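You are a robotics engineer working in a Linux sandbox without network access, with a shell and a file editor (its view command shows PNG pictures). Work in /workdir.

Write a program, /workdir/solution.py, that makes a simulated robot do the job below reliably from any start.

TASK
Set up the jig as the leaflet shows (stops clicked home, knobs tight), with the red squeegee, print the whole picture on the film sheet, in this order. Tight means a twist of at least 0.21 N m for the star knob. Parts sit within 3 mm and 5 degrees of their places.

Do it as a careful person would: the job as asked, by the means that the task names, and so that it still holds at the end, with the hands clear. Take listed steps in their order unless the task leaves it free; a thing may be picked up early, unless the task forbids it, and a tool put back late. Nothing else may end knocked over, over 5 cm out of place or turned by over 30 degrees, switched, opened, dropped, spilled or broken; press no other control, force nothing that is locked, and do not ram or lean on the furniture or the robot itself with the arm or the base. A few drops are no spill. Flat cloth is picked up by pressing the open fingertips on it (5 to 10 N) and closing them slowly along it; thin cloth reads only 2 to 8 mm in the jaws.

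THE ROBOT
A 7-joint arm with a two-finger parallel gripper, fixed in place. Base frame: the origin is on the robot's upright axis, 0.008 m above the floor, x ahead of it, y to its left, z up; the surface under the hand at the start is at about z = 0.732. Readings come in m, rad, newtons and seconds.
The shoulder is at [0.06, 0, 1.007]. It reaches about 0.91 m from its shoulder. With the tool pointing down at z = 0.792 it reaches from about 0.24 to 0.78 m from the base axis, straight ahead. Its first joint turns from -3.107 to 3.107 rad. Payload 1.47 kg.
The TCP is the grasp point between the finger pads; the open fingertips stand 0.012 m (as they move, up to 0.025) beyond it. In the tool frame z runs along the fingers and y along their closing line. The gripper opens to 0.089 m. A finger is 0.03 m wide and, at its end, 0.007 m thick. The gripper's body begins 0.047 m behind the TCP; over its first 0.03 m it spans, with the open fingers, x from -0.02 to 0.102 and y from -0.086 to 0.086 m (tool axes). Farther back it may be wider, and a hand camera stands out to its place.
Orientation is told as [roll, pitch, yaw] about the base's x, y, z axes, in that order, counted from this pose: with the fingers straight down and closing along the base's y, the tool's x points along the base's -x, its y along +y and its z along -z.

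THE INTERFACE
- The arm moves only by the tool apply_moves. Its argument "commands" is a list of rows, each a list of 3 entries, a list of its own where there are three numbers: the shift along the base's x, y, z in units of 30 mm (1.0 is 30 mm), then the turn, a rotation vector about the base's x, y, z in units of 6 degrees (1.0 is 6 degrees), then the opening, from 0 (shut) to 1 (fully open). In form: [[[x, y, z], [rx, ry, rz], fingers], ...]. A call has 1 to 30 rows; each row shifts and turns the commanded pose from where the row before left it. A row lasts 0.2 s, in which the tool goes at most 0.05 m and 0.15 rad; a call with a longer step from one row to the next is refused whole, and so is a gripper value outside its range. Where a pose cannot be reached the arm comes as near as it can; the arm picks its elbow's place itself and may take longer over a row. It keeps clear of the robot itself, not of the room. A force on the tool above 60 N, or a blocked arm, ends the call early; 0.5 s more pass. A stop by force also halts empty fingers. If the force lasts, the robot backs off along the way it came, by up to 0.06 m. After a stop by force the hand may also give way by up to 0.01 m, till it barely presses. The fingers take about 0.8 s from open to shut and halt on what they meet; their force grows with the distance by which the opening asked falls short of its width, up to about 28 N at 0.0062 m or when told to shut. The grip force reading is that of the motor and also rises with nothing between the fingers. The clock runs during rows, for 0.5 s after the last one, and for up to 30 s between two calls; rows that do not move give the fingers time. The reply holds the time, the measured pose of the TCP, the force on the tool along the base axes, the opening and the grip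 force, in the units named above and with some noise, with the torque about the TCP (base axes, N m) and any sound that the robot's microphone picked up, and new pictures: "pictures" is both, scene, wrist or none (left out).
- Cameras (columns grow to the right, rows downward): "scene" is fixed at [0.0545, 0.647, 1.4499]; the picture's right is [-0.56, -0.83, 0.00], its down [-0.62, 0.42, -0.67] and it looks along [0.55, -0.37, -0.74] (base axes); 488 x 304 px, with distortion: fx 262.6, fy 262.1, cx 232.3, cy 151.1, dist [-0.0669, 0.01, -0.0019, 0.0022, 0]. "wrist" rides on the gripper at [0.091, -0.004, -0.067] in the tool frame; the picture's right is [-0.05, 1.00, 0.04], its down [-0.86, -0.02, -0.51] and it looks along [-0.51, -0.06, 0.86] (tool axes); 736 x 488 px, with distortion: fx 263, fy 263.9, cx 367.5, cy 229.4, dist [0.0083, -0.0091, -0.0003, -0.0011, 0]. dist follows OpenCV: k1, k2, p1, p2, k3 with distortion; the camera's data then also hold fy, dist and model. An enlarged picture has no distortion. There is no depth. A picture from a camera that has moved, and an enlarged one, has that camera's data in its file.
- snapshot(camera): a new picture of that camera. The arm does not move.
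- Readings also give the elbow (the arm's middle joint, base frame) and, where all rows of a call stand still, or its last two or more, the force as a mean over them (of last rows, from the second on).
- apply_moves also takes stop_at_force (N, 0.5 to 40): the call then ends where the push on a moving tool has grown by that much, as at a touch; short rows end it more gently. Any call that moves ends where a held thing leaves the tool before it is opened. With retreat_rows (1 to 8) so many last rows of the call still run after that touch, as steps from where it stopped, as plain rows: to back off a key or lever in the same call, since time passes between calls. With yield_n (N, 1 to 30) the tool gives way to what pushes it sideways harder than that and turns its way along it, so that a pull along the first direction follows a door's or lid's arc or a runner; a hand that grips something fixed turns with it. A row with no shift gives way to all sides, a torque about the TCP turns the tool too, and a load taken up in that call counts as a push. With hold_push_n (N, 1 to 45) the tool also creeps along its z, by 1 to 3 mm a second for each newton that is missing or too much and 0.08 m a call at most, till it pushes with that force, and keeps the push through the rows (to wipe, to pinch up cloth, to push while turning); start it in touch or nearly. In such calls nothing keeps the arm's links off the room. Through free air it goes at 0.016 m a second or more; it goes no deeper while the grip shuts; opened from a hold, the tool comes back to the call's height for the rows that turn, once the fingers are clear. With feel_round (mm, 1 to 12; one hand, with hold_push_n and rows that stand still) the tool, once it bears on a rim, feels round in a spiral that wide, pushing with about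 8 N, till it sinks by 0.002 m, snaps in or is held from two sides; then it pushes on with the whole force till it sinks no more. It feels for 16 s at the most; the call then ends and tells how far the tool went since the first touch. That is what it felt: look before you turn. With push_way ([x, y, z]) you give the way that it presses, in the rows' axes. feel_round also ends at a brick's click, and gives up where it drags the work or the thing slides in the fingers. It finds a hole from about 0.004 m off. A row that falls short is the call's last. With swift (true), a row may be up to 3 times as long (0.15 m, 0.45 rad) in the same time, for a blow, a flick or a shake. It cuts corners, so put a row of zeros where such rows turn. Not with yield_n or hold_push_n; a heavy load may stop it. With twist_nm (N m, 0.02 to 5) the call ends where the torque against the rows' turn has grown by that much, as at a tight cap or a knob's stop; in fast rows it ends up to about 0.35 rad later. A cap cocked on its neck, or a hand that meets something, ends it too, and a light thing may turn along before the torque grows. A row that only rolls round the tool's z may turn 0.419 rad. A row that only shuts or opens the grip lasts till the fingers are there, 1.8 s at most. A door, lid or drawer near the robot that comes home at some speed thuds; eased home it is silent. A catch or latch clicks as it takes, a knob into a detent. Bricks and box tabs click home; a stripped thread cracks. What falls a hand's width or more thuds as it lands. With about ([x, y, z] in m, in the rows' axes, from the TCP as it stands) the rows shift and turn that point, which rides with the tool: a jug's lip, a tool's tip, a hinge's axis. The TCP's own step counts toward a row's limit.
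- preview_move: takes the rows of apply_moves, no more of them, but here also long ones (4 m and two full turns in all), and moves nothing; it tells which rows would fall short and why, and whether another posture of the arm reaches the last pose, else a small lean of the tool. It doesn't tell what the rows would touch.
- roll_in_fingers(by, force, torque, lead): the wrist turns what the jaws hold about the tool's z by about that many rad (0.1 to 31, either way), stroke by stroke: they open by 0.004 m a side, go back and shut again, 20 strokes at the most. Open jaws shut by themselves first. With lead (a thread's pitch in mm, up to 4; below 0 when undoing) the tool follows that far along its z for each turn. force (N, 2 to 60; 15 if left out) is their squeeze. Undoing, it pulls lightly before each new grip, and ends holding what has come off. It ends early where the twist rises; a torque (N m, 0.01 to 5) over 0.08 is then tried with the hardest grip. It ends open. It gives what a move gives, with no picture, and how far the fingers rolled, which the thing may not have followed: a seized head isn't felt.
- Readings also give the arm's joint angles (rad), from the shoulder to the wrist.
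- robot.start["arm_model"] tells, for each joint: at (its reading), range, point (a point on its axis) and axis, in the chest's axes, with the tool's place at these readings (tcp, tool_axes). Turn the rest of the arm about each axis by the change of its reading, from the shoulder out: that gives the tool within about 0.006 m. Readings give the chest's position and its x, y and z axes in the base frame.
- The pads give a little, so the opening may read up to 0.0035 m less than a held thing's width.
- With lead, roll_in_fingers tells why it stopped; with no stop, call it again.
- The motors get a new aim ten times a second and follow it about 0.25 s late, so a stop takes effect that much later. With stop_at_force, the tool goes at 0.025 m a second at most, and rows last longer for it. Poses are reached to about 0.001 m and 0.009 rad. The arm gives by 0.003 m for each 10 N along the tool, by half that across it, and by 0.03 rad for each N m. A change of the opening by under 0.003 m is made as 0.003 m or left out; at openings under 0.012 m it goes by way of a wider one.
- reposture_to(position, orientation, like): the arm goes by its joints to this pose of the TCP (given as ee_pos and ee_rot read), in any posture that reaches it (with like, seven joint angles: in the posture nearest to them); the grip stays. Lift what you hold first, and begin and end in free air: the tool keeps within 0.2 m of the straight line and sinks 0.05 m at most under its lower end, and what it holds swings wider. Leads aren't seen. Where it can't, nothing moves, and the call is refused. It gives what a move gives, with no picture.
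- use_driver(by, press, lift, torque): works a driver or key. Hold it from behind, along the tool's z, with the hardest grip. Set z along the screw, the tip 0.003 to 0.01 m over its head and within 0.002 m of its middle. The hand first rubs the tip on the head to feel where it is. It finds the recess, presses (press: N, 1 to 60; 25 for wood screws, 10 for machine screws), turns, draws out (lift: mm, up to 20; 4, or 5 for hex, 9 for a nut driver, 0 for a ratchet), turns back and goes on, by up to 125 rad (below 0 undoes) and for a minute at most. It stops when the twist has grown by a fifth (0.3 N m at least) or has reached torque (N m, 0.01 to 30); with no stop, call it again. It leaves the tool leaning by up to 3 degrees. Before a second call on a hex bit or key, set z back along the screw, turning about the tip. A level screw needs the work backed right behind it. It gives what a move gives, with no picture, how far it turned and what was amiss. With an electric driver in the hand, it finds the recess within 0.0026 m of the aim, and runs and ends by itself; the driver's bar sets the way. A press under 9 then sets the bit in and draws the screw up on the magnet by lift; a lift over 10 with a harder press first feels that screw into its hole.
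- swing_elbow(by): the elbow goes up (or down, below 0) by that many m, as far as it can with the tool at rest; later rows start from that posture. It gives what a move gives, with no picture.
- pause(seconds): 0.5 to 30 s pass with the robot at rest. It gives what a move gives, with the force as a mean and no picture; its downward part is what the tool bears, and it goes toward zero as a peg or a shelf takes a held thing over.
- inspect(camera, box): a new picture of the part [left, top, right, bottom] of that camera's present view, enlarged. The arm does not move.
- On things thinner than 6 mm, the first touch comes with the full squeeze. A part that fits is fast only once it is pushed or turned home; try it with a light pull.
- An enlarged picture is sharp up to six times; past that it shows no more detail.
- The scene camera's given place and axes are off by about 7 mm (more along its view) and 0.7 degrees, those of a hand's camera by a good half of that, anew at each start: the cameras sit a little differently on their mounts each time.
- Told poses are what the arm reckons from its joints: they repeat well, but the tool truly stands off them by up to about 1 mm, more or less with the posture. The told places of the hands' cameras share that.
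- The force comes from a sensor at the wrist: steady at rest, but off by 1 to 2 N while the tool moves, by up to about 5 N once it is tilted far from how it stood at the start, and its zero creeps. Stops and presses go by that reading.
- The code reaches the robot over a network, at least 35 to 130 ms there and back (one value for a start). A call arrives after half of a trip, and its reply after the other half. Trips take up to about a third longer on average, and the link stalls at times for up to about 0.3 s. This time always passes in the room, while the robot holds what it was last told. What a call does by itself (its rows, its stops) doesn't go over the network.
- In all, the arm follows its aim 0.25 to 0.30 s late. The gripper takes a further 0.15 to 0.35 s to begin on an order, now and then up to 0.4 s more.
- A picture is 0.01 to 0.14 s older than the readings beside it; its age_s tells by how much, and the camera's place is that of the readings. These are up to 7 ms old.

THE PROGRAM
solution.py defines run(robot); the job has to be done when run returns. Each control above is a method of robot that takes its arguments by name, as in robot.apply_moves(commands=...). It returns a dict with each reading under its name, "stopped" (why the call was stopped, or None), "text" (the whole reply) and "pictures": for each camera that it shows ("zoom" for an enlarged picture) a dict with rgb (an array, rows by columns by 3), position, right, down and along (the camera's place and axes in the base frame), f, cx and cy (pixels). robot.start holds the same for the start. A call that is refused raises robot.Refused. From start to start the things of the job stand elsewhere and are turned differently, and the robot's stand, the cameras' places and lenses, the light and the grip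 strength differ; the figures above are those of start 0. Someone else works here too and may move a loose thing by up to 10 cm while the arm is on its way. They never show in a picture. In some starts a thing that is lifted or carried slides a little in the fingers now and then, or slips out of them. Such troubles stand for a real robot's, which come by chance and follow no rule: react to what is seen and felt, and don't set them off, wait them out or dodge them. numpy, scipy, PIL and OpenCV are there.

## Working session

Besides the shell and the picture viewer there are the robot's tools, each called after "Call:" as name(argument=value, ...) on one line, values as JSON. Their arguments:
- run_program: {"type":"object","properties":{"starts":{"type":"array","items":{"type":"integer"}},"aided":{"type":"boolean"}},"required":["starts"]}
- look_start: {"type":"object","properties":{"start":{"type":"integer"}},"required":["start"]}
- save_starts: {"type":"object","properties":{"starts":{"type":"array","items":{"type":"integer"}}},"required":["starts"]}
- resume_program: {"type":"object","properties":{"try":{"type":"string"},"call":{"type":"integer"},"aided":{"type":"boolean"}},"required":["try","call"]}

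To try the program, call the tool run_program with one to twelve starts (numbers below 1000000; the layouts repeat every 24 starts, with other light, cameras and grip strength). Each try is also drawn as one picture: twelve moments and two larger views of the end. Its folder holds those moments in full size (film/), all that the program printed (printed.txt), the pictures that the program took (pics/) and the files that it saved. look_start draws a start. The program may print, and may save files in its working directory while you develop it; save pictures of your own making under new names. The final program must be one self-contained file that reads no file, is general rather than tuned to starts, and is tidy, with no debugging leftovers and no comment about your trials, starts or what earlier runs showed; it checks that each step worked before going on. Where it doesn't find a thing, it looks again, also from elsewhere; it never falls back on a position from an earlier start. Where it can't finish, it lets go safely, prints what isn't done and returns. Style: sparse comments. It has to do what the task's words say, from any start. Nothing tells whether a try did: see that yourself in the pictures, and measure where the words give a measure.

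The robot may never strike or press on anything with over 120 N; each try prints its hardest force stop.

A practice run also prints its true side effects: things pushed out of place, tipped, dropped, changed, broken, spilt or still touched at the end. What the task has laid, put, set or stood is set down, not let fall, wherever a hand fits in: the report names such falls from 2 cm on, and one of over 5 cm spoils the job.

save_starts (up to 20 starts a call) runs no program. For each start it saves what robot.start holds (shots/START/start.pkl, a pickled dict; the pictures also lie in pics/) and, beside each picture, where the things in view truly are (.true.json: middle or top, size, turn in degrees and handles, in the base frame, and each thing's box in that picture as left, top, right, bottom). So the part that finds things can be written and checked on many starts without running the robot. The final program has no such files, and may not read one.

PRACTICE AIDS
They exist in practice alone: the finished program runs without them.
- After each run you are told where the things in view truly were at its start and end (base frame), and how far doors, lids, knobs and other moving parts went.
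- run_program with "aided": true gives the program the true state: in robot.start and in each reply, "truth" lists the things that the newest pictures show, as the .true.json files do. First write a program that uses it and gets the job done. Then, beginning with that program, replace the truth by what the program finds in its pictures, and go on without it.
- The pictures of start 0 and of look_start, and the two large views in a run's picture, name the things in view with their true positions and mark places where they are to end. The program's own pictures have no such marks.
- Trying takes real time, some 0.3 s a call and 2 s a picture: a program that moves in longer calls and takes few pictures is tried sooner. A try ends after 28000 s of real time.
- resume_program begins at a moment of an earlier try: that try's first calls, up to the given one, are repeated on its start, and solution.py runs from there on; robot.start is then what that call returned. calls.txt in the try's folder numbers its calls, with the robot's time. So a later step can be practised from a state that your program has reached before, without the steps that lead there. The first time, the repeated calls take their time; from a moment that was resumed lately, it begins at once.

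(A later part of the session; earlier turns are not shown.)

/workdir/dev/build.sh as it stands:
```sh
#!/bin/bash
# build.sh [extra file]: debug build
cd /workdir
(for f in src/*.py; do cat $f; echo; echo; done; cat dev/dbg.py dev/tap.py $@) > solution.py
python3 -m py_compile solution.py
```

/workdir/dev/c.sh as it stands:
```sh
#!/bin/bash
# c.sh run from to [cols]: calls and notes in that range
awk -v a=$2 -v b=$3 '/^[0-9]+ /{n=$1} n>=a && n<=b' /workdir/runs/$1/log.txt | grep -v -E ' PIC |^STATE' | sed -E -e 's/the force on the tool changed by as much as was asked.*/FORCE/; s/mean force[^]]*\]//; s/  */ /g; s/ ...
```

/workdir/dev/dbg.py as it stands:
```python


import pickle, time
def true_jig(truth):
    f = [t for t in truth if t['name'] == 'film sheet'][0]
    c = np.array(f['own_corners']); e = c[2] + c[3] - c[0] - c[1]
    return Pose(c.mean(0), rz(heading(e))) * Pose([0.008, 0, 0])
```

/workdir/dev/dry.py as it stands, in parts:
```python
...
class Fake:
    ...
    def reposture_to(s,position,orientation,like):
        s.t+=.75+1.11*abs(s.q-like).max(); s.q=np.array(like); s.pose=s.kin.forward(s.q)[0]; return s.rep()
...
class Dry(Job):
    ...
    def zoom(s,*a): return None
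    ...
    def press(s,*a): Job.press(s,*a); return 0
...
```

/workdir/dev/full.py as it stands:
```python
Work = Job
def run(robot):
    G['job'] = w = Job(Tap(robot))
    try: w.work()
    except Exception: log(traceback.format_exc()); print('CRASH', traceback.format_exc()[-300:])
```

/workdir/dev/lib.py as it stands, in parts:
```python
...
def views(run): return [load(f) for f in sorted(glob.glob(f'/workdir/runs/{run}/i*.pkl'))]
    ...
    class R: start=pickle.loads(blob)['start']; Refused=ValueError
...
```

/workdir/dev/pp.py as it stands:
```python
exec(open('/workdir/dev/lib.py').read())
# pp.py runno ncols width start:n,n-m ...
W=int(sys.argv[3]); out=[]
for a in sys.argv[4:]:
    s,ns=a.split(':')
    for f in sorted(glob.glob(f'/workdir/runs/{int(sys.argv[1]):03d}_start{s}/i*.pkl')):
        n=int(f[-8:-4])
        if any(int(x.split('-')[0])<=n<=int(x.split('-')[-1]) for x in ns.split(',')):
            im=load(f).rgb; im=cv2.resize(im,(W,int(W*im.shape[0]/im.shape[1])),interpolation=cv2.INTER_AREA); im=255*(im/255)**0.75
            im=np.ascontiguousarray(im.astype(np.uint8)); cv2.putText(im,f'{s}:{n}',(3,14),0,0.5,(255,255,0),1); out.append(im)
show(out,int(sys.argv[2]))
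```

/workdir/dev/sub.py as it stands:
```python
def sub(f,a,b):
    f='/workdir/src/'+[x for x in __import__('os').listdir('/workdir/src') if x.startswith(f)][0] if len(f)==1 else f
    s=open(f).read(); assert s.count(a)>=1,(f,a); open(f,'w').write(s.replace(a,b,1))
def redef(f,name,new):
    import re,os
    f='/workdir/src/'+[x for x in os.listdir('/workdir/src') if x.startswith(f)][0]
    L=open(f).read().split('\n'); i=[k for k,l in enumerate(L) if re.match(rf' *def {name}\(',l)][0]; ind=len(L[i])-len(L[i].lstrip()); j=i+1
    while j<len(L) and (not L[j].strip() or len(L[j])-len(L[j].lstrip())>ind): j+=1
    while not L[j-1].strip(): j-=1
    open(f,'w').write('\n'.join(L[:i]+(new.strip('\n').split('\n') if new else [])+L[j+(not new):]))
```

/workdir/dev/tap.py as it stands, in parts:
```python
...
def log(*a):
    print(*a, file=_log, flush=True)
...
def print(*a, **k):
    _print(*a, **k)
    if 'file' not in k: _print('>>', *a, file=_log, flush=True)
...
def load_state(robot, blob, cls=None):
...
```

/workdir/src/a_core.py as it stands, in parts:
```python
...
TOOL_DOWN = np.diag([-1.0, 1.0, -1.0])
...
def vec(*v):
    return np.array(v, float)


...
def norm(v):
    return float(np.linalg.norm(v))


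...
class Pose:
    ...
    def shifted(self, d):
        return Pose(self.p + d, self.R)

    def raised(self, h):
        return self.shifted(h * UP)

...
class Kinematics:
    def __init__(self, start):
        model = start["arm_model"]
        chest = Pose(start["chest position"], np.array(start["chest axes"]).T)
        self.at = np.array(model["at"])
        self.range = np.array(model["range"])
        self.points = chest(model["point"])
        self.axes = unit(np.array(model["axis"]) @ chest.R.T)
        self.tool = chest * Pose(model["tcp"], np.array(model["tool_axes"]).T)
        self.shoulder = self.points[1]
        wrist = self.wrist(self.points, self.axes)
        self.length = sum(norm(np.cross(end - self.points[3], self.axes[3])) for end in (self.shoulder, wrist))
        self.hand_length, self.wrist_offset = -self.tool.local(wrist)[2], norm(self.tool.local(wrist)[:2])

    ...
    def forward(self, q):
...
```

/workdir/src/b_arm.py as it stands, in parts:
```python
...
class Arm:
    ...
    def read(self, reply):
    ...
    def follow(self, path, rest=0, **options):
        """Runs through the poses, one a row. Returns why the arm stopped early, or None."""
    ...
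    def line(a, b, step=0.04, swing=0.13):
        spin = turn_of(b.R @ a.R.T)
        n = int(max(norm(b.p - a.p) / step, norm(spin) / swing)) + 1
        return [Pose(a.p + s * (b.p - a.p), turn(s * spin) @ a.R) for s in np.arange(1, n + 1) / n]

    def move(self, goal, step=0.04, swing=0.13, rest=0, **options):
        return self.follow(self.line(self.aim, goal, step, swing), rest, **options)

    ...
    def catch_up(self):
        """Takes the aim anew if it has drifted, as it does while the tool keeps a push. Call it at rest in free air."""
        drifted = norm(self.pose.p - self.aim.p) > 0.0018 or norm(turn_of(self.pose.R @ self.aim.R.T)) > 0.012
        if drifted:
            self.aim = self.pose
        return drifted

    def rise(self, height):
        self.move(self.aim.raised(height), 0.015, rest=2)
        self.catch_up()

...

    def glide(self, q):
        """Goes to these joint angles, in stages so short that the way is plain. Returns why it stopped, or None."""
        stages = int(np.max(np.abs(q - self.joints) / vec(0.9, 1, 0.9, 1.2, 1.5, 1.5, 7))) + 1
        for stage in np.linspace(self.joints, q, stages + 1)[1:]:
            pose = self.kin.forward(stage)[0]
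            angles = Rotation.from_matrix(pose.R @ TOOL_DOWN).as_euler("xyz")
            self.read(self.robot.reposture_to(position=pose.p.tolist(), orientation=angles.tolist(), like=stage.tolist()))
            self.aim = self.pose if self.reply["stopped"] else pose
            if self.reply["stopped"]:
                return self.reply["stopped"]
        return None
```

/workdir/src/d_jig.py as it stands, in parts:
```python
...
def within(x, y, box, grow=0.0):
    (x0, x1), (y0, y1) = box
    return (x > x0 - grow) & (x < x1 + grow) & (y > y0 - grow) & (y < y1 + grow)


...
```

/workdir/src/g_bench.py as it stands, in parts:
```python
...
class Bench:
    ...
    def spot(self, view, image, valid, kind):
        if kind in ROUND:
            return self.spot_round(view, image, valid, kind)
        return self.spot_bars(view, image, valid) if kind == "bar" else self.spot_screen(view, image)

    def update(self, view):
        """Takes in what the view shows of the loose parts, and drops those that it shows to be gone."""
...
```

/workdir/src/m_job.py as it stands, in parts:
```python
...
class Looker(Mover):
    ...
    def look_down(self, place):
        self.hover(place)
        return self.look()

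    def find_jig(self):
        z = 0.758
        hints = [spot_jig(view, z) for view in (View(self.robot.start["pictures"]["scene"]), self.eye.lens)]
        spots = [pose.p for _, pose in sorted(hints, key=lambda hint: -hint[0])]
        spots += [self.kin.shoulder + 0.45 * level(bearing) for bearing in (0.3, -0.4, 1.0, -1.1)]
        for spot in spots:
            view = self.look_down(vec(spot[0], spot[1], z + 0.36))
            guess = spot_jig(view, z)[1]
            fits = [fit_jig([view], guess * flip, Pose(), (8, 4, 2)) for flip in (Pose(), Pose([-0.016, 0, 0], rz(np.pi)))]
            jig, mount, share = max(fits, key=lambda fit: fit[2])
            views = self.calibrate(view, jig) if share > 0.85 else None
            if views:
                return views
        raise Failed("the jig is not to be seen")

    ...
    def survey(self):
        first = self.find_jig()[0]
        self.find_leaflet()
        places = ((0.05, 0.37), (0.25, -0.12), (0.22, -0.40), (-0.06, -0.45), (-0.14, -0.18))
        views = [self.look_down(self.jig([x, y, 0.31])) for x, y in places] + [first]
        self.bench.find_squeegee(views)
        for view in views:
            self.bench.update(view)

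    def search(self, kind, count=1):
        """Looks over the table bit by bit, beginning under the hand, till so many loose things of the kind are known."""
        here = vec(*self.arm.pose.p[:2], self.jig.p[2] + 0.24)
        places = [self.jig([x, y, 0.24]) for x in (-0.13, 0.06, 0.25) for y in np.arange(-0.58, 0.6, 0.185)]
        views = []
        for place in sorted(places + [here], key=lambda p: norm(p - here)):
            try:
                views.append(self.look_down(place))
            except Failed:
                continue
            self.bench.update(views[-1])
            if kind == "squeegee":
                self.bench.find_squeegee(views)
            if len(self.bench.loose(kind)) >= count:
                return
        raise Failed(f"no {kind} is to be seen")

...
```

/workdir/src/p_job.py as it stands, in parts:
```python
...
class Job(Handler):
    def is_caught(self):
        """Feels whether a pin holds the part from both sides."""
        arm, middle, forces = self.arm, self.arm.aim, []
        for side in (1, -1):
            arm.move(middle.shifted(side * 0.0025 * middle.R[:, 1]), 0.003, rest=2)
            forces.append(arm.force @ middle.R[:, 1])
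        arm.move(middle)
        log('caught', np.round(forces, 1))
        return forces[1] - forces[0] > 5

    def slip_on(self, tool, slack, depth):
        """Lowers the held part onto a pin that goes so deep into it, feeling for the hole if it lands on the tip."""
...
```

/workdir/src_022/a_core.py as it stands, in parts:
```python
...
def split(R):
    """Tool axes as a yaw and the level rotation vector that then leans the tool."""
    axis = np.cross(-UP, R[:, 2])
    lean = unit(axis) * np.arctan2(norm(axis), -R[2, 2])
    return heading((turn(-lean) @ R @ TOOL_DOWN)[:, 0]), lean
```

```bash
cd /workdir && dev/c.sh 024_start3 103 112 200; cat src/f_see.py; for i in 0 1 3 5 7 8 9 10 11; do grep -A1 "take/recheck PIC" runs/024_start$i/log.txt | grep "fit screen" | cut -c1-24; done | tr '\n' ' '; cat > /tmp/t.py <<'E'
import re,glob,numpy as np
out=[]
for f in sorted(glob.glob('/workdir/runs/024_*/log.txt')):
    L=open(f).read().splitlines()
    for i,l in enumerate(L):
        if l.startswith('caught'):
            p=[np.array(re.search(r' p \[([^]]*)\]',L[i-k]).group(1).split(),float) for k in (3,2)]; F=np.array(l[8:-1].split(),float)
            out.append((round(F[1]-F[0],1),round(np.linalg.norm(p[0]-p[1]),1)))
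print(' '.join(f'{a}/{b}' for a,b in sorted(out)))
E
python3 /tmp/t.py
```

```text
103 195s mount/put_round/make_room/take/travel/jaws n1 p [184.9 -142.6 66.1] F [1.1 0.1 0.2] w36.4 g0.1 
104 196s mount/put_round/make_room/take/travel/climb n2 p [184.2 -142.5 50.8] F [1.1 0.3 0.2] w36.4 g0.0
fit stop 0.98 1.0 [0.1 -0.7 0.] 0.01 T jig [1.3 0.8 0.1] tilt 90
106 198s mount/put_round/make_room/take n9 stop_at=6 p [184.9 -142.2 12.4] F [1.1 0.1 0.4] w36.4 g0.1
107 200s mount/put_round/make_room/take/jaws n1 p [184.9 -142.2 12.5] F [0.9 0.3 0.6] w16.0 g28.2 
108 202s mount/put_round/make_room/take/jaws n1 p [184.9 -142.2 12.5] F [1. 0.1 0.5] w36.8 g0.0 
FAILED fit_stop the fingers missed the stop
111 203s jaws n1 p [184.9 -142.2 12.5] F [0.9 0.2 0.7] w36.8 g0.1 
112 205s rise n7 p [184.1 -142.5 72.2] F [0.9 0.3 0.4] w36.8 g0.1 
def ramp(x, low, high):
    return np.clip((x - low) / (high - low), 0, 1).astype(np.float32)


def shade(view, kind):
    """How much each pixel has the colour of this kind of thing, judged against the table's colour."""
    tone = np.log((cv2.GaussianBlur(view.rgb, (0, 0), 0.5 + view.f[0] / 2000) + 4) / (view.table + 4))
    red, yellow = tone[..., 0] - tone[..., 1], tone[..., 1] - tone[..., 2]
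    if kind == "stop":
        return ramp(red - 0.7 * np.maximum(yellow, 0), 0.12, 0.55)
    if kind == "squeegee":
        return ramp(red - 0.7 * np.maximum(yellow, 0), 0.1, 0.42)
    if kind == "spacer":
        return ramp(yellow - 0.8 * np.maximum(red - 0.25, 0), 0.1, 0.48)
    if kind == "bar":
        return ramp(np.minimum(-yellow - 0.3 * red, -1.3 * yellow), 0.15, 0.55)
    if kind == "screen":
        return ramp(-red - 0.4 * np.maximum(yellow, 0), -0.2, 0.3)
    light = tone.max(2).astype(np.float32)
    small = cv2.resize(light, None, fx=0.125, fy=0.125, interpolation=cv2.INTER_AREA)
    around = cv2.morphologyEx(small, cv2.MORPH_CLOSE, np.ones([int(view.f[0] / 24) | 1] * 2))
    around = np.clip(cv2.resize(cv2.GaussianBlur(around, (0, 0), 2), light.shape[::-1]), -0.35, 0.2)
    return ramp(around - light - np.clip(yellow, -0.15, 0.3) - 2 * np.maximum(np.abs(red) - 0.12, 0), 0.3, 0.8)


def flat_move(pose, x):
    return Pose(pose.p + vec(x[0], x[1], 0), rz(x[2]) @ pose.R)


def slide(hold, x):
    """A pose in the tool frame, slid and turned between the pads."""
    return Pose([x[0], 0, x[1]], turn([0, x[2], 0])) * hold


def fit_outline(view, image, valid, thing, reaches, move=flat_move, spread=(1, 1, 3)):
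    """Moves the thing till its outline lies on the image's edges. Returns the share of the outline that does."""
    def misses(x):
        pixels = view.project(move(start, x)(points[good]))
        return np.r_[np.sum((pixels - found[good]) * normals[good], 1) + np.tanh(x[-1]), x / (*spread, 0.4)]

    if move is flat_move and thing.kind in ("stop", "spacer") and not thing.lying:
        spread = (1, 1, 1e-6)
    start, x = thing.pose, np.zeros(len(spread) + 1)
    scale = view.f[0] / max(view.pose.local(start.p)[2], 0.03)
    for reach in reaches:
        points, normals = thing.outline(view)
        if len(points) < 20:
            return 0.0
        pixels = view.project(thing.pose(points))
        span = max(2.0, reach * scale)
        found, strength = view.find_edges(image, pixels, normals, span)
        shown = view.shows(pixels) & (view.sample(valid.view(np.uint8), pixels, cv2.INTER_NEAREST) > 0)
        good = shown & (strength * max(0.5, span / 40) > 0.02)
        if good.sum() < 15:
            return 0.0
        x = robust_fit(misses, x, 0.3 + 0.12 * span, len(x))
        thing.pose = move(start, x)
    return np.sum(np.abs(misses(x)[:-len(x)]) < max(1.0, 0.6 * MM * scale)) / max(shown.sum(), 0.3 * len(shown))


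def fit_mesh(view, image, screen, reaches, move=flat_move, spread=(1, 1, 3), least=0.6):
    """Fits the screen to the border of its teal area, which the walls hide in part. Returns the share that fits."""
    def misses(x):
        pixels = view.project(move(start, x)(edges[good, 0]))
        return np.r_[np.sum((pixels - found[good]) * normals[good], 1) + x[-1], x / (*spread, 1)]

    start, x = screen.pose, np.zeros(len(spread) + 1)
    opening = centred(0.24, 0.18, 0)[:2]
    scale = view.f[0] / norm(view.pose.p - start.p)
    for reach in reaches:
        eye, parts = screen.pose.local(view.pose.p), []
        for own, other, z in ((MESH, opening, -0.012), (opening, MESH, 0.0125)):
            edges = rectangle_edges(*own, z)
            through = eye + (edges[:, 0] - eye) * (eye[2] + z) / (eye[2] - z)
            parts.append(edges[within(through[:, 0], through[:, 1], other)])
        edges, R = np.concatenate(parts), screen.pose.R
        pixels, normals = view.edge_normals(screen.pose(edges[:, 0]), edges[:, 1] @ R.T, edges[:, 2] @ R.T)
        span = max(2.0, reach * scale)
        found, strength = view.find_edges(image, pixels, normals, span)
        good = strength > 0.04
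        if good.sum() < 25:
            return 0.0
        x = robust_fit(misses, x, 0.2 + 0.1 * span, len(x))
        screen.pose = move(start, x)
    return np.sum(np.abs(misses(x)[:-len(x)]) < max(1.0, MM * scale)) / max(view.shows(pixels).sum(), least * len(pixels))


def cover(view, image, valid, thing):
    """The share of the thing that is in plain view, and how much of that has its colour."""
    mask = thing.mask(view)
    whole = view.shows(view.project(thing.pose(thing.corners))).mean()
    shown = mask & valid
    return min(whole, shown.sum() / max(mask.sum(), 1)), float(image[shown].mean()) if shown.any() else 0.0


def rests(kind, yaw):
    """The ways a round part may lie, as its axes and the height of its middle."""
    radius, height = ROUND[kind]
    if kind != "knob":
        return [(np.eye(3), height / 2)] + [(rz(yaw + k * np.pi / 3) @ ON_SIDE, radius) for k in range(3)]
    ways = [(rz(k * np.pi / 9) @ flip, height / 2) for flip in (np.eye(3), TOOL_DOWN) for k in range(3)]
    return ways + [(rz(yaw + k * np.pi / 4) @ ON_SIDE @ rz(np.pi / 6), 0.0145) for k in range(8)]


def fit_round(view, image, valid, kind, pixel, ground, on_pin=False):
    """The round part that best explains the patch of colour at this pixel."""
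    def rate(thing):
        edges = fit_outline(view, image, valid, thing, (0.005, 0.002, 0.001))
        shown, colour = cover(view, image, valid, thing)
        around = image[thing.mask(view, 0.005) & ~thing.mask(view, 0.002) & valid]
        apart = min(1, 1.2 - 1.3 * around.sum() / max(around.size, 1))
        usual = thing.lying if kind == "stop" and not on_pin else thing.pose.R[2, 2] > 0.9
        thing.quality = edges * apart * min(1, colour / 0.75) * min(1, shown / 0.7) * (1 if usual else 0.85)

    best = None
    for axes, height in sorted(rests(kind, 0), key=lambda way: (way[0][2, 2] > 0.9) == (kind == "stop")):
        if on_pin and axes[2, 2] < 0.9:
            continue
        thing = Thing(kind, Pose(view.on_level(pixel, ground + height), axes))
        rate(thing)
        best = max(best or thing, thing, key=lambda t: t.quality)
        if best.quality > 0.85:
            break
    return best


def patches(plan, cell, radius):
    """Middles of the separate patches in a plan that are about as wide as a part of this radius."""
    solid = ndimage.binary_fill_holes(plan > 0.5).astype(np.uint8)
    depth = cv2.GaussianBlur(cv2.distanceTransform(solid, cv2.DIST_L2, 5), (0, 0), 0.3 * radius / cell) * cell
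    peaks = (depth == ndimage.maximum_filter(depth, int(2.4 * radius / cell))) & (depth > 0.45 * radius)
    inner, outer = (cv2.GaussianBlur(plan.astype(np.float32), (0, 0), k * radius / cell) for k in (0.4, 1.5))
    return np.argwhere(peaks & (depth < 1.25 * radius) & (inner - outer > 0.25))
fit screen 0.76 0.62 [-1 fit screen 0.91 0.42 [-0 fit screen 0.96 0.48 [1. fit screen 0.91 0.4 [-0. fit screen 0.99 0.5 [-0. fit screen 0.99 0.6 [-0. fit screen 0.94 0.6 [0.6 fit screen 0.99 0.6 [-0. fit screen 0.0 0.45 [-0. 4.3/0.8 4.5/0.7 4.8/0.7 4.9/0.6 5.4/0.8 5.4/1.1 5.5/0.7 5.5/0.8 5.5/1.1 5.8/0.9 6.4/0.2 6.4/0.8 6.4/0.8 6.8/1.1 6.9/0.7 7.0/1.2 7.2/1.3 7.5/1.4 8.0/1.1 8.1/1.4 8.2/0.8 8.4/1.2 8.5/1.2 8.7/0.6 9.0/1.2 9.2/1.0 9.3/0.9 9.3/1.2 9.7/1.1 10.1/1.0 10.2/1.1 10.5/1.3 10.7/1.5
```

```bash
cd /workdir && python3 dev/pp.py 024 2 600 11:195 11:217 >/dev/null 2>&1; ls v/a.png
```

```text
v/a.png
```

View /workdir/v/a.png

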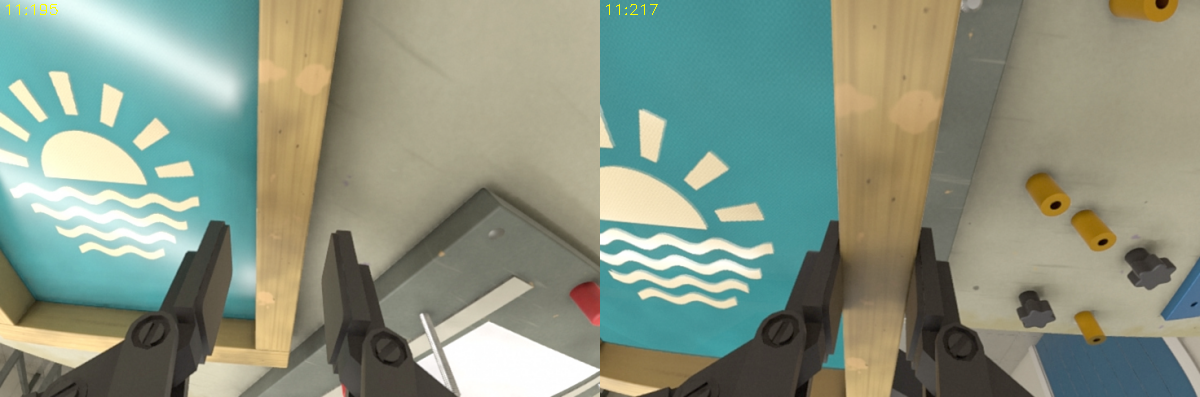

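```bash
cd /workdir && cat dev/sub.py | head -20; grep -n -A3 "^def within" src/*.py; cat > /tmp/ed.py <<'E'
exec(open('/workdir/dev/sub.py').read())
sub('f','parts.append(edges[within(through[:, 0], through[:, 1], other)])','parts.append(edges[within(through[:, 0], through[:, 1], other, 0.0005)])')
sub('a','''        self.range = np.array(model["range"])
''','''        self.range = np.array(model["range"])
        self.range[1, 0] = -0.8  # Farther back, the elbow comes near to the robot's own frame.
''')
redef('b','glide','''    def glide(self, q):
        """Goes to these joint angles, in stages that are nearly straight. Returns why it stopped, or None."""
        first = self.joints
        path = [self.kin.forward(step)[0] for step in np.linspace(first, q, 9)]
        bulge = max(norm(pose.p - point) for pose, point in zip(path, np.linspace(path[0].p, path[-1].p, 9)))
        sag = min(path[0].p[2], path[-1].p[2]) - min(pose.p[2] for pose in path)
        if bulge > 0.08 or sag > 0.025:
            return self.glide((first + q) / 2) or self.glide(q)
        angles = Rotation.from_matrix(path[-1].R @ TOOL_DOWN).as_euler("xyz")
        try:
            self.read(self.robot.reposture_to(position=path[-1].p.tolist(), orientation=angles.tolist(), like=q.tolist()))
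        except self.robot.Refused:
            return self.follow([pose for a, b in zip([self.aim] + path[1:], path[1:]) for pose in self.line(a, b, 0.03, 0.1)], 1)
        self.aim = self.pose if self.reply["stopped"] else path[-1]
        log('strayed', np.abs(self.joints - q).max()) if np.abs(self.joints - q).max() > 0.3 else 0
        return self.reply["stopped"]
''')
redef('p','is_caught','''    def is_caught(self):
        """Feels whether a pin holds the part from both sides."""
        arm, middle, felt = self.arm, self.arm.aim, []
        for side in (1, -1):
            arm.move(middle.shifted(side * 0.003 * middle.R[:, 1]), 0.0035, rest=2)
            felt.append(np.array([arm.pose.p, -arm.force]) @ middle.R[:, 1])
        arm.move(middle)
        play, force = felt[0] - felt[1]
        log('caught', round(play * 1000, 1), round(force, 1))
        return force > 2 + 1000 * play
''')
sub('m','''        views = [self.look_down(self.jig([x, y, 0.31])) for x, y in places] + [first]
''','''        views = [*self.views_from(self.jig([x, y, 0.31]) for x, y in places), first]
''')
sub('m','''        for place in sorted(places + [here], key=lambda p: norm(p - here)):
            try:
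                views.append(self.look_down(place))
            except Failed:
                continue
            self.bench.update(views[-1])
''','''        for view in self.views_from(sorted(places + [here], key=lambda p: norm(p - here))):
            views.append(view)
            self.bench.update(view)
''')
sub('m','''    def find_jig(self):
''','''    def views_from(self, places):
        for place in places:
            try:
                yield self.look_down(place)
            except Failed:
                continue

    def find_jig(self):
''')
sub('m','''        for spot in spots:
            view = self.look_down(vec(spot[0], spot[1], z + 0.36))
''','''        for view in self.views_from(vec(spot[0], spot[1], z + 0.36) for spot in spots):
''')
E
python3 /tmp/ed.py && (python3 dev/dry.py 4 6 2>&1 | tail -30 > /tmp/d1.txt &  python3 dev/dry.py 2 12 2>&1 | tail -30 > /tmp/d2.txt; wait); cat /tmp/d1.txt /tmp/d2.txt; dev/build.sh dev/full.py; rm -rf runs/02[02]_*/pics
```

```text
def sub(f,a,b):
    f='/workdir/src/'+[x for x in __import__('os').listdir('/workdir/src') if x.startswith(f)][0] if len(f)==1 else f
    s=open(f).read(); assert s.count(a)>=1,(f,a); open(f,'w').write(s.replace(a,b,1))
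def redef(f,name,new):
    import re,os
    f='/workdir/src/'+[x for x in os.listdir('/workdir/src') if x.startswith(f)][0]
    L=open(f).read().split('\n'); i=[k for k,l in enumerate(L) if re.match(rf' *def {name}\(',l)][0]; ind=len(L[i])-len(L[i].lstrip()); j=i+1
    while j<len(L) and (not L[j].strip() or len(L[j])-len(L[j].lstrip())>ind): j+=1
    while not L[j-1].strip(): j-=1
    open(f,'w').write('\n'.join(L[:i]+(new.strip('\n').split('\n') if new else [])+L[j+(not new):]))
src/d_jig.py:13:def within(x, y, box, grow=0.0):
src/d_jig.py-14-    (x0, x1), (y0, y1) = box
src/d_jig.py-15-    return (x > x0 - grow) & (x < x1 + grow) & (y > y0 - grow) & (y < y1 + grow)
src/d_jig.py-16-
4 545s cpu80 bad0 [ 0.31 -0.05] MR st0.4 st0.2 st st0.2 sc sp0.2 sp0.2 MR sp0.2 sp0.2 sp0.2 ba ba kn kn MR kn0.1 kn kn sq
6 578s cpu53 bad0 [ 0.31 -0.07] MR st0.1 st MR st0.3 st MR st st sc sp0.2 sp0.7 sp0.2 sp0.2 ba ba kn kn kn0.2 kn0.2 sq
2 515s cpu49 bad0 [0.3  0.02] st MR st0.5 st st0.3 sc sp0.2 sp0.2 sp0.2 sp0.5 ba ba kn kn kn kn0.2 sq
12 542s cpu50 bad0 [0.26 0.08] st0.3 MR st0.4 st MR st st sc sp0.2 sp0.2 sp0.2 sp0.2 ba ba kn kn kn kn sq
```

Call:
run_program(starts=[0,2,4,6], aided=true)

```text
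start 0: the program ran to its end; ended at 1510 s after 846 calls; force stops 0; side effects: pj bar0 was dropped, not set down; picture: runs/027_start0/film.png
truly, at the start (base frame, m): teal printing screen middle [0.483, 0.517, 0.745], turned 56.0 degrees; brass spacer middle [0.624, -0.059, 0.746], turned 92.0 degrees; brass spacer middle [0.466, -0.109, 0.746], turned -10.0 degrees; brass spacer middle [0.508, -0.131, 0.746], turned 160.0 degrees; brass spacer middle [0.651, -0.326, 0.746], turned 72.0 degrees; clamp bar middle [0.465, -0.247, 0.737], turned -82.0 degrees; clamp bar middle [0.487, -0.328, 0.737], turned -73.0 degrees; register stop middle [0.601, -0.192, 0.74], turned -80.0 degrees; register stop middle [0.58, -0.079, 0.74], turned 170.0 degrees; star knob middle [0.418, -0.199, 0.745], turned 90.0 degrees; star knob middle [0.415, -0.074, 0.745], turned -97.0 degrees; star knob middle [0.392, -0.115, 0.745], turned 98.0 degrees; star knob middle [0.649, -0.411, 0.745], turned -14.0 degrees; red squeegee middle [0.667, -0.146, 0.789], turned -86.0 degrees; film sheet middle [0.492, 0.141, 0.75], its own corners [[0.375, 0.218, 0.75], [0.389, 0.048, 0.75], [0.608, 0.065, 0.75], [0.595, 0.235, 0.75]], 100% lying open
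truly, at the end (base frame, m): teal printing screen middle [0.494, 0.142, 0.765], turned -88.0 degrees; clamp bar middle [0.512, 0.213, 0.779], turned -70.0 degrees; clamp bar middle [0.489, 0.269, 0.788], turned -86.0 degrees; star knob middle [0.418, -0.199, 0.745], turned 90.0 degrees; star knob middle [0.415, -0.074, 0.745], turned -97.0 degrees; star knob middle [0.392, -0.115, 0.745], turned 98.0 degrees; retarder tin middle [0.894, 0.614, 0.768], turned -80.0 degrees
Not done (no bar is to be seen): bar 2, knob 1, knob 2, knob 3, knob 4, print

start 2: the program ran to its end; ended at 1456 s after 498 calls; force stops 0; side effects: none; picture: runs/027_start2/film.png
truly, at the start (base frame, m): teal printing screen middle [0.537, 0.339, 0.751], turned 39.0 degrees; brass spacer middle [0.492, -0.337, 0.752], turned -46.0 degrees; brass spacer middle [0.381, -0.273, 0.752], turned 173.0 degrees; brass spacer middle [0.656, -0.199, 0.752], turned -76.0 degrees; brass spacer middle [0.727, -0.367, 0.752], turned -156.0 degrees; clamp bar middle [0.383, -0.445, 0.743], turned -102.0 degrees; clamp bar middle [0.33, -0.59, 0.743], turned -149.0 degrees; register stop middle [0.452, -0.288, 0.746], turned 80.0 degrees; register stop middle [0.63, -0.278, 0.746], turned -53.0 degrees; register stop middle [0.343, -0.356, 0.746], turned -103.0 degrees; star knob middle [0.314, -0.302, 0.751], turned 97.0 degrees; star knob middle [0.506, -0.283, 0.751], turned 164.0 degrees; star knob middle [0.293, -0.237, 0.751], turned -121.0 degrees; star knob middle [0.683, -0.422, 0.751], turned -139.0 degrees; red squeegee middle [0.562, -0.377, 0.795], turned -95.0 degrees; film sheet middle [0.436, -0.065, 0.757], its own corners [[0.333, 0.029, 0.756],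 [0.319, -0.14, 0.757], [0.538, -0.159, 0.756], [0.553, 0.01, 0.757]], 100% lying open
truly, at the end (base frame, m): teal printing screen middle [0.444, -0.065, 0.771], turned -95.0 degrees; clamp bar middle [0.456, 0.061, 0.788], turned -95.0 degrees; clamp bar middle [0.434, -0.193, 0.788], turned -95.0 degrees; register stop middle [0.591, -0.138, 0.767], turned 19.0 degrees; register stop middle [0.602, -0.019, 0.767], turned -4.0 degrees; star knob middle [0.517, -0.199, 0.805], turned 86.0 degrees; star knob middle [0.37, 0.068, 0.805], turned 175.0 degrees; star knob middle [0.539, 0.054, 0.805], turned -99.0 degrees; star knob middle [0.348, -0.185, 0.805], turned -98.0 degrees; red squeegee middle [0.562, -0.377, 0.795], turned -95.0 degrees; film sheet middle [0.436, -0.065, 0.757], its own corners [[0.333, 0.029, 0.756], [0.319, -0.14, 0.757], [0.538, -0.159, 0.756], [0.553, 0.01, 0.757]], 100% lying open; leaflet middle [0.835, -0.124, 0.871], turned -106.0 degrees
The jig is set up and the picture is printed.

start 4: the program ran to its end; ended at 1585 s after 533 calls; force stops 0; side effects: none; picture: runs/027_start4/film.png
truly, at the start (base frame, m): teal printing screen middle [0.072, 0.71, 0.746], turned -69.0 degrees; brass spacer middle [0.403, 0.147, 0.747], turned 42.0 degrees; brass spacer middle [0.592, 0.461, 0.747], turned -28.0 degrees; brass spacer middle [0.717, 0.233, 0.747], turned 23.0 degrees; brass spacer middle [0.702, 0.382, 0.747], turned -81.0 degrees; clamp bar middle [0.548, 0.184, 0.738], turned -63.0 degrees; clamp bar middle [0.728, 0.146, 0.738], turned -52.0 degrees; register stop middle [0.536, 0.257, 0.741], turned -28.0 degrees; register stop middle [0.605, 0.096, 0.741], turned 102.0 degrees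; register stop middle [0.427, 0.308, 0.741], turned 66.0 degrees; star knob middle [0.672, 0.423, 0.746], turned -54.0 degrees; star knob middle [0.652, 0.16, 0.746], turned 128.0 degrees; star knob middle [0.524, 0.38, 0.746], turned -56.0 degrees; star knob middle [0.501, 0.318, 0.746], turned -162.0 degrees; red squeegee middle [0.639, 0.358, 0.79], turned -40.0 degrees; film sheet middle [0.311, 0.435, 0.752], its own corners [[0.175, 0.406, 0.751], [0.305, 0.296, 0.752], [0.447, 0.464, 0.751], [0.317, 0.574, 0.752]], 100% lying open
truly, at the end (base frame, m): teal printing screen middle [0.317, 0.441, 0.766], turned -40.0 degrees; clamp bar middle [0.22, 0.524, 0.783], turned -41.0 degrees; clamp bar middle [0.413, 0.358, 0.783], turned -40.0 degrees; register stop middle [0.461, 0.52, 0.762], turned 174.0 degrees; register stop middle [0.37, 0.597, 0.762], turned -68.0 degrees; star knob middle [0.468, 0.424, 0.8], turned 170.0 degrees; star knob middle [0.164, 0.458, 0.8], turned -167.0 degrees; star knob middle [0.274, 0.588, 0.8], turned -158.0 degrees; red squeegee middle [0.639, 0.358, 0.79], turned -40.0 degrees; film sheet middle [0.311, 0.435, 0.752], its own corners [[0.175, 0.406, 0.751], [0.305, 0.296, 0.752], [0.447, 0.464, 0.751], [0.317, 0.574, 0.752]], 100% lying open; leaflet middle [0.595, 0.711, 0.87], turned -47.0 degrees
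The jig is set up and the picture is printed.

start 6: the program ran to its end; ended at 1583 s after 533 calls; force stops 0; side effects: none; picture: runs/027_start6/film.png
truly, at the start (base frame, m): teal printing screen middle [0.474, 0.391, 0.751], turned 92.0 degrees; brass spacer middle [0.6, -0.122, 0.752], turned -104.0 degrees; brass spacer middle [0.229, 0.086, 0.752], turned 111.0 degrees; brass spacer middle [0.629, -0.373, 0.752], turned -102.0 degrees; brass spacer middle [0.383, -0.2, 0.752], turned -53.0 degrees; clamp bar middle [0.321, -0.361, 0.743], turned 88.0 degrees; clamp bar middle [0.415, -0.542, 0.743], turned -84.0 degrees; register stop middle [0.411, -0.293, 0.747], turned -44.0 degrees; register stop middle [0.612, -0.083, 0.747], turned 12.0 degrees; register stop middle [0.447, -0.292, 0.747], turned -67.0 degrees; star knob middle [0.627, 0.003, 0.752], turned -125.0 degrees; star knob middle [0.317, -0.214, 0.752], turned 21.0 degrees; star knob middle [0.365, -0.152, 0.752], turned -156.0 degrees; star knob middle [0.467, -0.163, 0.752], turned 166.0 degrees; red squeegee middle [0.53, -0.271, 0.796], turned -93.0 degrees; film sheet middle [0.392, 0.037, 0.757], its own corners [[0.287, 0.127, 0.757], [0.278, -0.043, 0.757], [0.498, -0.054, 0.757], [0.506, 0.116, 0.757]], 100% lying open
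truly, at the end (base frame, m): teal printing screen middle [0.4, 0.036, 0.771], turned -93.0 degrees; clamp bar middle [0.407, 0.163, 0.788], turned 87.0 degrees; clamp bar middle [0.395, -0.091, 0.788], turned -93.0 degrees; register stop middle [0.557, 0.089, 0.768], turned 17.0 degrees; register stop middle [0.55, -0.031, 0.768], turned 21.0 degrees; star knob middle [0.322, 0.167, 0.806], turned -97.0 degrees; star knob middle [0.309, -0.086, 0.806], turned 22.0 degrees; star knob middle [0.491, 0.159, 0.806], turned -120.0 degrees; star knob middle [0.479, -0.095, 0.806], turned 55.0 degrees; red squeegee middle [0.53, -0.271, 0.796], turned -93.0 degrees; film sheet middle [0.392, 0.037, 0.757], its own corners [[0.287, 0.127, 0.757], [0.278, -0.043, 0.757], [0.498, -0.054, 0.757], [0.506, 0.116, 0.757]], 100% lying open; leaflet middle [0.783, -0.041, 0.873], turned -101.0 degrees
The jig is set up and the picture is printed.
```

```bash
cd /workdir; A=""; for i in 2 4 6; do n=$(ls runs/027_start$i/i*.pkl | tail -2 | sed -E 's/.*i0*([0-9]+).pkl/\1/' | tr '\n' ',' | sed 's/,$//'); A="$A $i:$n"; done; echo $A; python3 dev/pp.py 027 2 736 $A; dev/c.sh 027_start2 468 500 210
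```

```text
2:496,497 4:531,532 6:532,533
468 1408s rise n4 p [-84.8 -126.6 105.9] F [-0. 0.4 0.1] w0.0 g20.0 
knob top -0.0005
STEP 15 print
469 1410s find/look_down/hover/travel/glide reposture_to p [104.3 -275.1 215.6] F [-0.9 0.5 0.6] w0.0 g20.0
470 1411s find/look_down/hover/travel/jaws n1 p [104.2 -274.8 215.7] F [-0.9 0.2 0.4] w88.3 g0.1 
471 1412s find/look_down/hover/travel/climb n2 p [104.2 -274.8 215.7] F [-1. 0.3 0.4] w88.3 g0.0 
fit squeegee 0.94 0.54 [-0.2 -0.4 0.] 0.0 T jig [0.2 -0.3 -0.2] tilt 90
474 1415s take/travel/glide reposture_to p [144.3 -300.6 118.2] F [0.1 0.4 0.1] w88.3 g0.0
475 1416s take/travel/jaws n1 p [144.7 -300.2 119.1] F [0.3 0.4 -0.1] w35.8 g0.1 
476 1417s take/travel/climb n2 p [144.7 -300.2 119.] F [0.2 0.6 -0.2] w35.8 g0.0 
fit squeegee 0.94 0.57 [0.1 1.1 0.] 0.0 T jig [0.2 -1.4 -0.2] tilt 90
478 1420s take n9 stop_at=6 p [144.8 -300. 80.8] F [0.2 0.5 0.2] w35.8 g0.1
479 1421s take/jaws n1 p [144.8 -300. 81.] F [0.1 0.5 0.4] w22.1 g28.2 
480 1423s carry/travel/climb n3 p [144.9 -300.2 125.4] F [0.3 0.4 -1.9] w22.1 g27.5
481 1424s carry/travel/glide reposture_to p [108. 1.2 136.7] F [0.4 0.5 -1.6] w22.1 g28.0
482 1425s carry/travel/climb n2 p [108.3 0.4 136.8] F [0.4 0.3 -1.8] w22.1 g27.6 
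fit squeegee 0.82 0.75 [0.1 1.2 -2.4] 0.01 T tool [0.9 0. -2.4] tilt 90
slid 0.0030 T tool [-0.3 0. -0.] tilt 90
484 1428s press n13 stop_at=5 p [108.6 0.3 95.5] F [0.4 0.5 -1.7] w22.1 g27.5 stopped in row 13: FORCE
485 1435s print_picture n30 hold_pu=12.5 p [-77.3 -0.2 95.6] F [2.9 0.9 10.7] w22.1 g28.4
486 1437s rise n6 p [-82.6 -0.2 138.4] F [0.4 0.3 -1.9] w22.1 g27.9 
487 1440s carry/travel/glide reposture_to p [145.2 -300.6 140.8] F [0.2 0.6 -2.] w22.1 g27.9
488 1441s carry/travel/climb n2 p [145. -300.4 141.1] F [0.4 0.4 -1.9] w22.1 g28.0 
fit squeegee 0.83 0.75 [0.1 0.9 -2.4] 0.0 T tool [0.8 0.2 -2.1] tilt 90
slid 0.0026 T tool [-0.1 0.2 0.3] tilt 90
490 1445s slip_on/press n17 stop_at=4 p [144.9 -300.5 80.9] F [0.2 0.7 -2.] w22.1 g27.5 stopped in row 17: FORCE
slip_on -0.0001
491 1446s release/jaws n1 p [144.4 -300. 81.] F [-0.1 0.6 0.2] w31.7 g0.1 
492 1448s release/rise n6 p [145. -299.9 125.5] F [0.1 0.4 0.1] w31.7 g0.0 
493 1453s look_down/hover/travel/glide reposture_to p [-20.6 -43.2 156.6] F [-0.3 -0.2 0.3] w31.7 g0.0
494 1454s look_down/hover/travel/jaws n1 p [-20.8 -43.6 156.6] F [0.2 -0.1 0.2] w89.0 g0.1 
495 1455s look_down/hover/travel/climb n2 p [-20.8 -43.6 156.6] F [0.1 -0.1 0.2] w89.0 g0.1 
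>> The jig is set up and the picture is printed.
```

View /workdir/v/a.png

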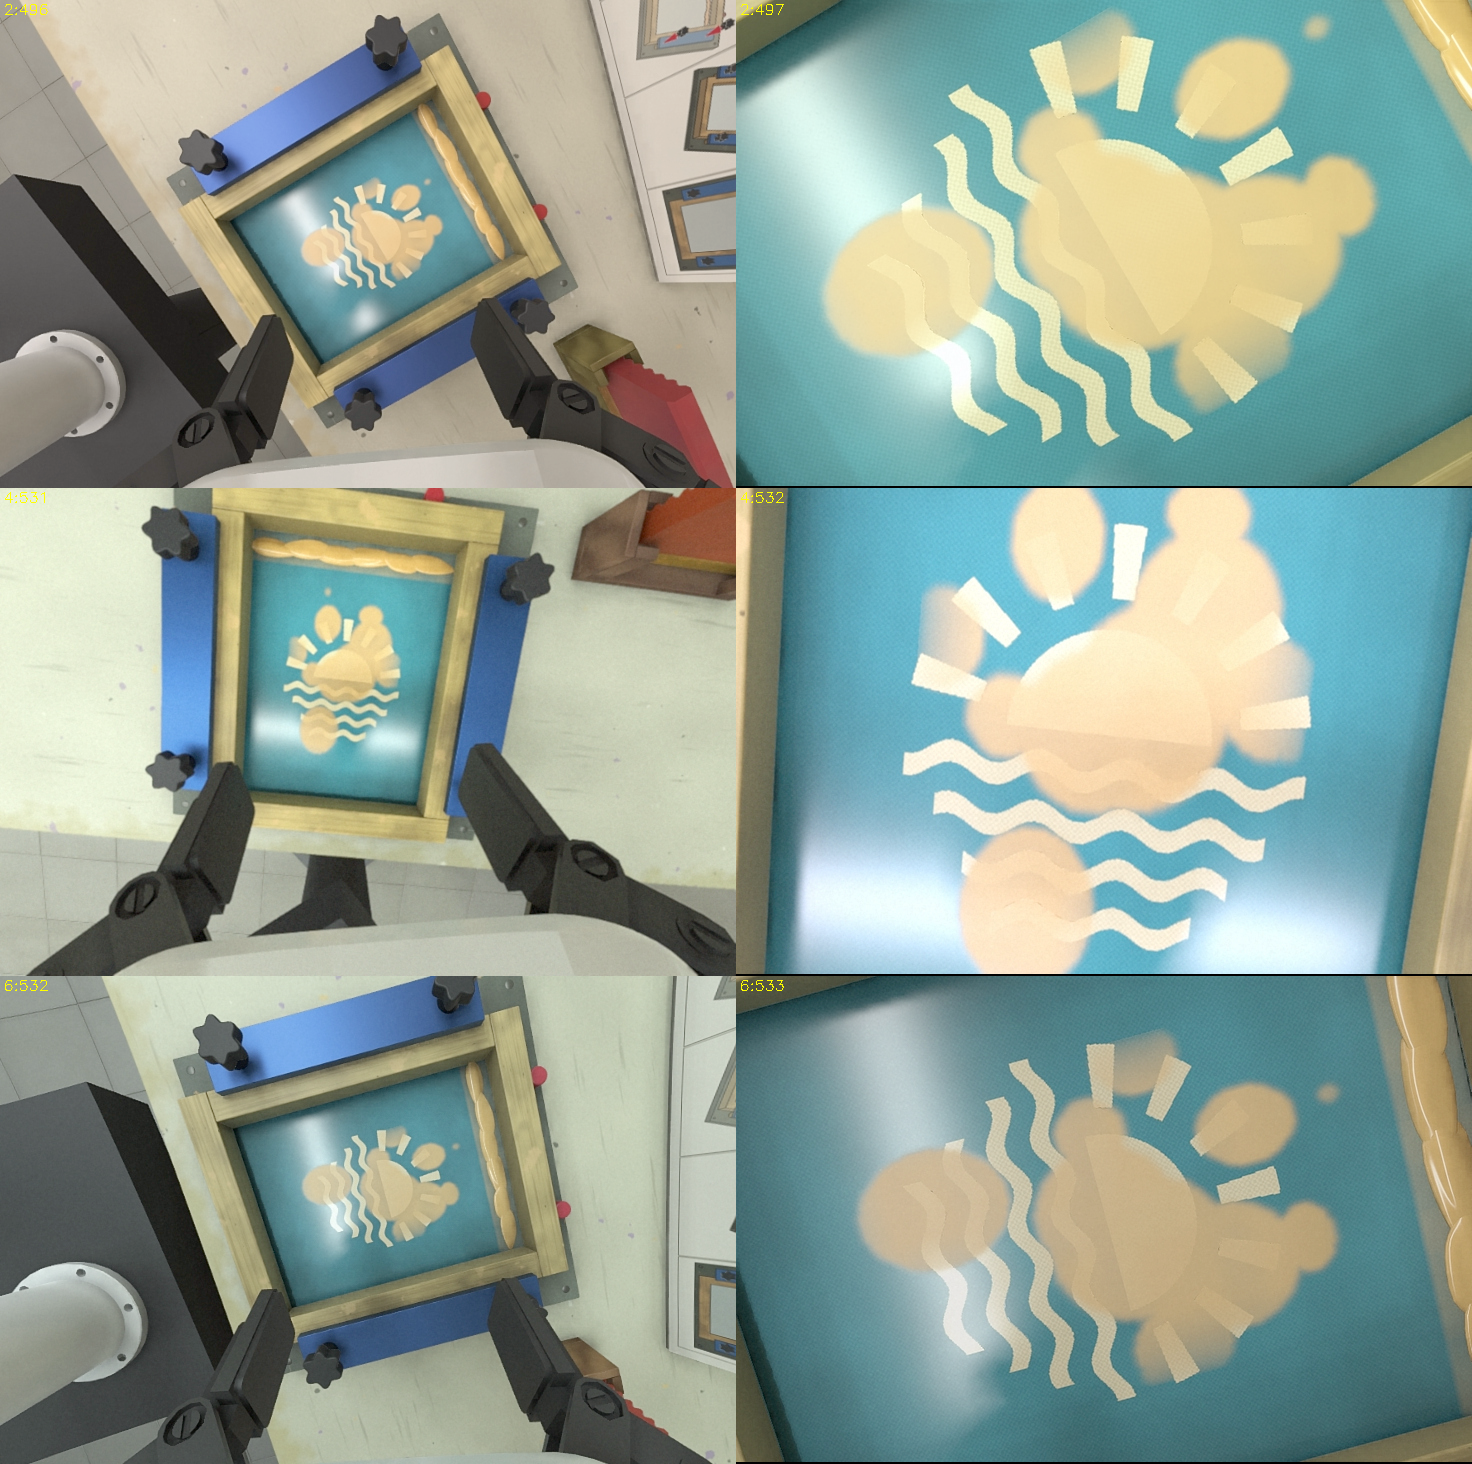

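```bash
cd /workdir && grep "STATE print" runs/027_start2/log.txt; ls dev; cat > dev/mk.py <<'E'
import sys,base64
# mk.py run state body.py -> dev/_x.py
b=open(f'/workdir/runs/{sys.argv[1]}/{sys.argv[2]}.state','rb').read()
open('/workdir/dev/_x.py','w').write(f'import base64\nWork=Job\nBLOB=base64.b64decode("{base64.b64encode(b).decode()}")\n'+open(sys.argv[3]).read()+'''
def run(robot):
    try: _run(robot)
    except Exception: log(traceback.format_exc()); print('CRASH', traceback.format_exc()[-400:])
''')
import os; os.system('/workdir/dev/build.sh dev/_x.py'); os.system(f'grep "STATE {sys.argv[2]} " /workdir/runs/{sys.argv[1]}/log.txt')
E
cat > /tmp/b.py <<'E'
def _run(robot):
    w=load_state(robot,BLOB); a=w.arm; J=w.jig; top=a.aim; X=J.R[:,0]
    def see():
        a.move(top.raised(0.05).shifted(0.0*X),rest=2); w.zoom(J.p,0.085); a.move(top,rest=2); a.catch_up()
    def stroke(F,L,step=0.0075):
        w.press(top.raised(-0.04),3,0.004)
        a.follow([a.aim]*6,hold_push_n=F)
        n=int(L/0.045)+1
        for k in range(n): a.follow(a.line(a.aim,a.aim.shifted(-L/n*X),step),hold_push_n=F)
        a.rise(0.05); see()
    see()
    stroke(3,0.19); stroke(6,0.19); stroke(9,0.19); stroke(12.5,0.10); stroke(12.5,0.19); stroke(12.5,0.205); stroke(18,0.205)
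E
python3 dev/mk.py 027_start2 print /tmp/b.py
```

```text
STATE print after call 483
base0.py
build.sh
c.sh
cache.py
dbg.py
dist.py
dry.py
e.sh
feas.py
full.py
l.sh
lib.py
m.py
moved.py
p.py
post.py
pp.py
sheet.py
slides.py
sub.py
t_see.py
tap.py
x1.py
x2.py
x3.py
x_collect.py
x_hand.py
STATE print after call 483
```

Call:
resume_program(try="027_start2", call=483, aided=true)

```text
start 2: the program ran to its end; ended at 1567 s after 78 calls; force stops 0; side effects: none; picture: runs/028_start2/film.png
truly, at the start (base frame, m): teal printing screen middle [0.537, 0.339, 0.751], turned 39.0 degrees; brass spacer middle [0.492, -0.337, 0.752], turned -46.0 degrees; brass spacer middle [0.381, -0.273, 0.752], turned 173.0 degrees; brass spacer middle [0.656, -0.199, 0.752], turned -76.0 degrees; brass spacer middle [0.727, -0.367, 0.752], turned -156.0 degrees; clamp bar middle [0.383, -0.445, 0.743], turned -102.0 degrees; clamp bar middle [0.33, -0.59, 0.743], turned -149.0 degrees; register stop middle [0.452, -0.288, 0.746], turned 80.0 degrees; register stop middle [0.63, -0.278, 0.746], turned -53.0 degrees; register stop middle [0.343, -0.356, 0.746], turned -103.0 degrees; star knob middle [0.314, -0.302, 0.751], turned 97.0 degrees; star knob middle [0.506, -0.283, 0.751], turned 164.0 degrees; star knob middle [0.293, -0.237, 0.751], turned -121.0 degrees; star knob middle [0.683, -0.422, 0.751], turned -139.0 degrees; red squeegee middle [0.562, -0.377, 0.795], turned -95.0 degrees; film sheet middle [0.436, -0.065, 0.757], its own corners [[0.333, 0.029, 0.756], [0.319, -0.14, 0.757], [0.538, -0.159, 0.756], [0.553, 0.01, 0.757]], 100% lying open
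truly, at the end (base frame, m): teal printing screen middle [0.444, -0.066, 0.771], turned -95.0 degrees; clamp bar middle [0.455, 0.061, 0.788], turned -95.0 degrees; clamp bar middle [0.434, -0.192, 0.788], turned -95.0 degrees; register stop middle [0.591, -0.138, 0.767], turned 19.0 degrees; register stop middle [0.602, -0.019, 0.767], turned -4.0 degrees; star knob middle [0.517, -0.199, 0.805], turned 86.0 degrees; star knob middle [0.37, 0.068, 0.805], turned 170.0 degrees; star knob middle [0.348, -0.185, 0.805], turned -100.0 degrees; red squeegee middle [0.551, -0.074, 0.851], turned -95.0 degrees; film sheet middle [0.436, -0.065, 0.757], its own corners [[0.333, 0.029, 0.756], [0.319, -0.14, 0.757], [0.538, -0.159, 0.756], [0.553, 0.01, 0.757]], 100% lying open; leaflet middle [0.835, -0.124, 0.871], turned -106.0 degrees
```

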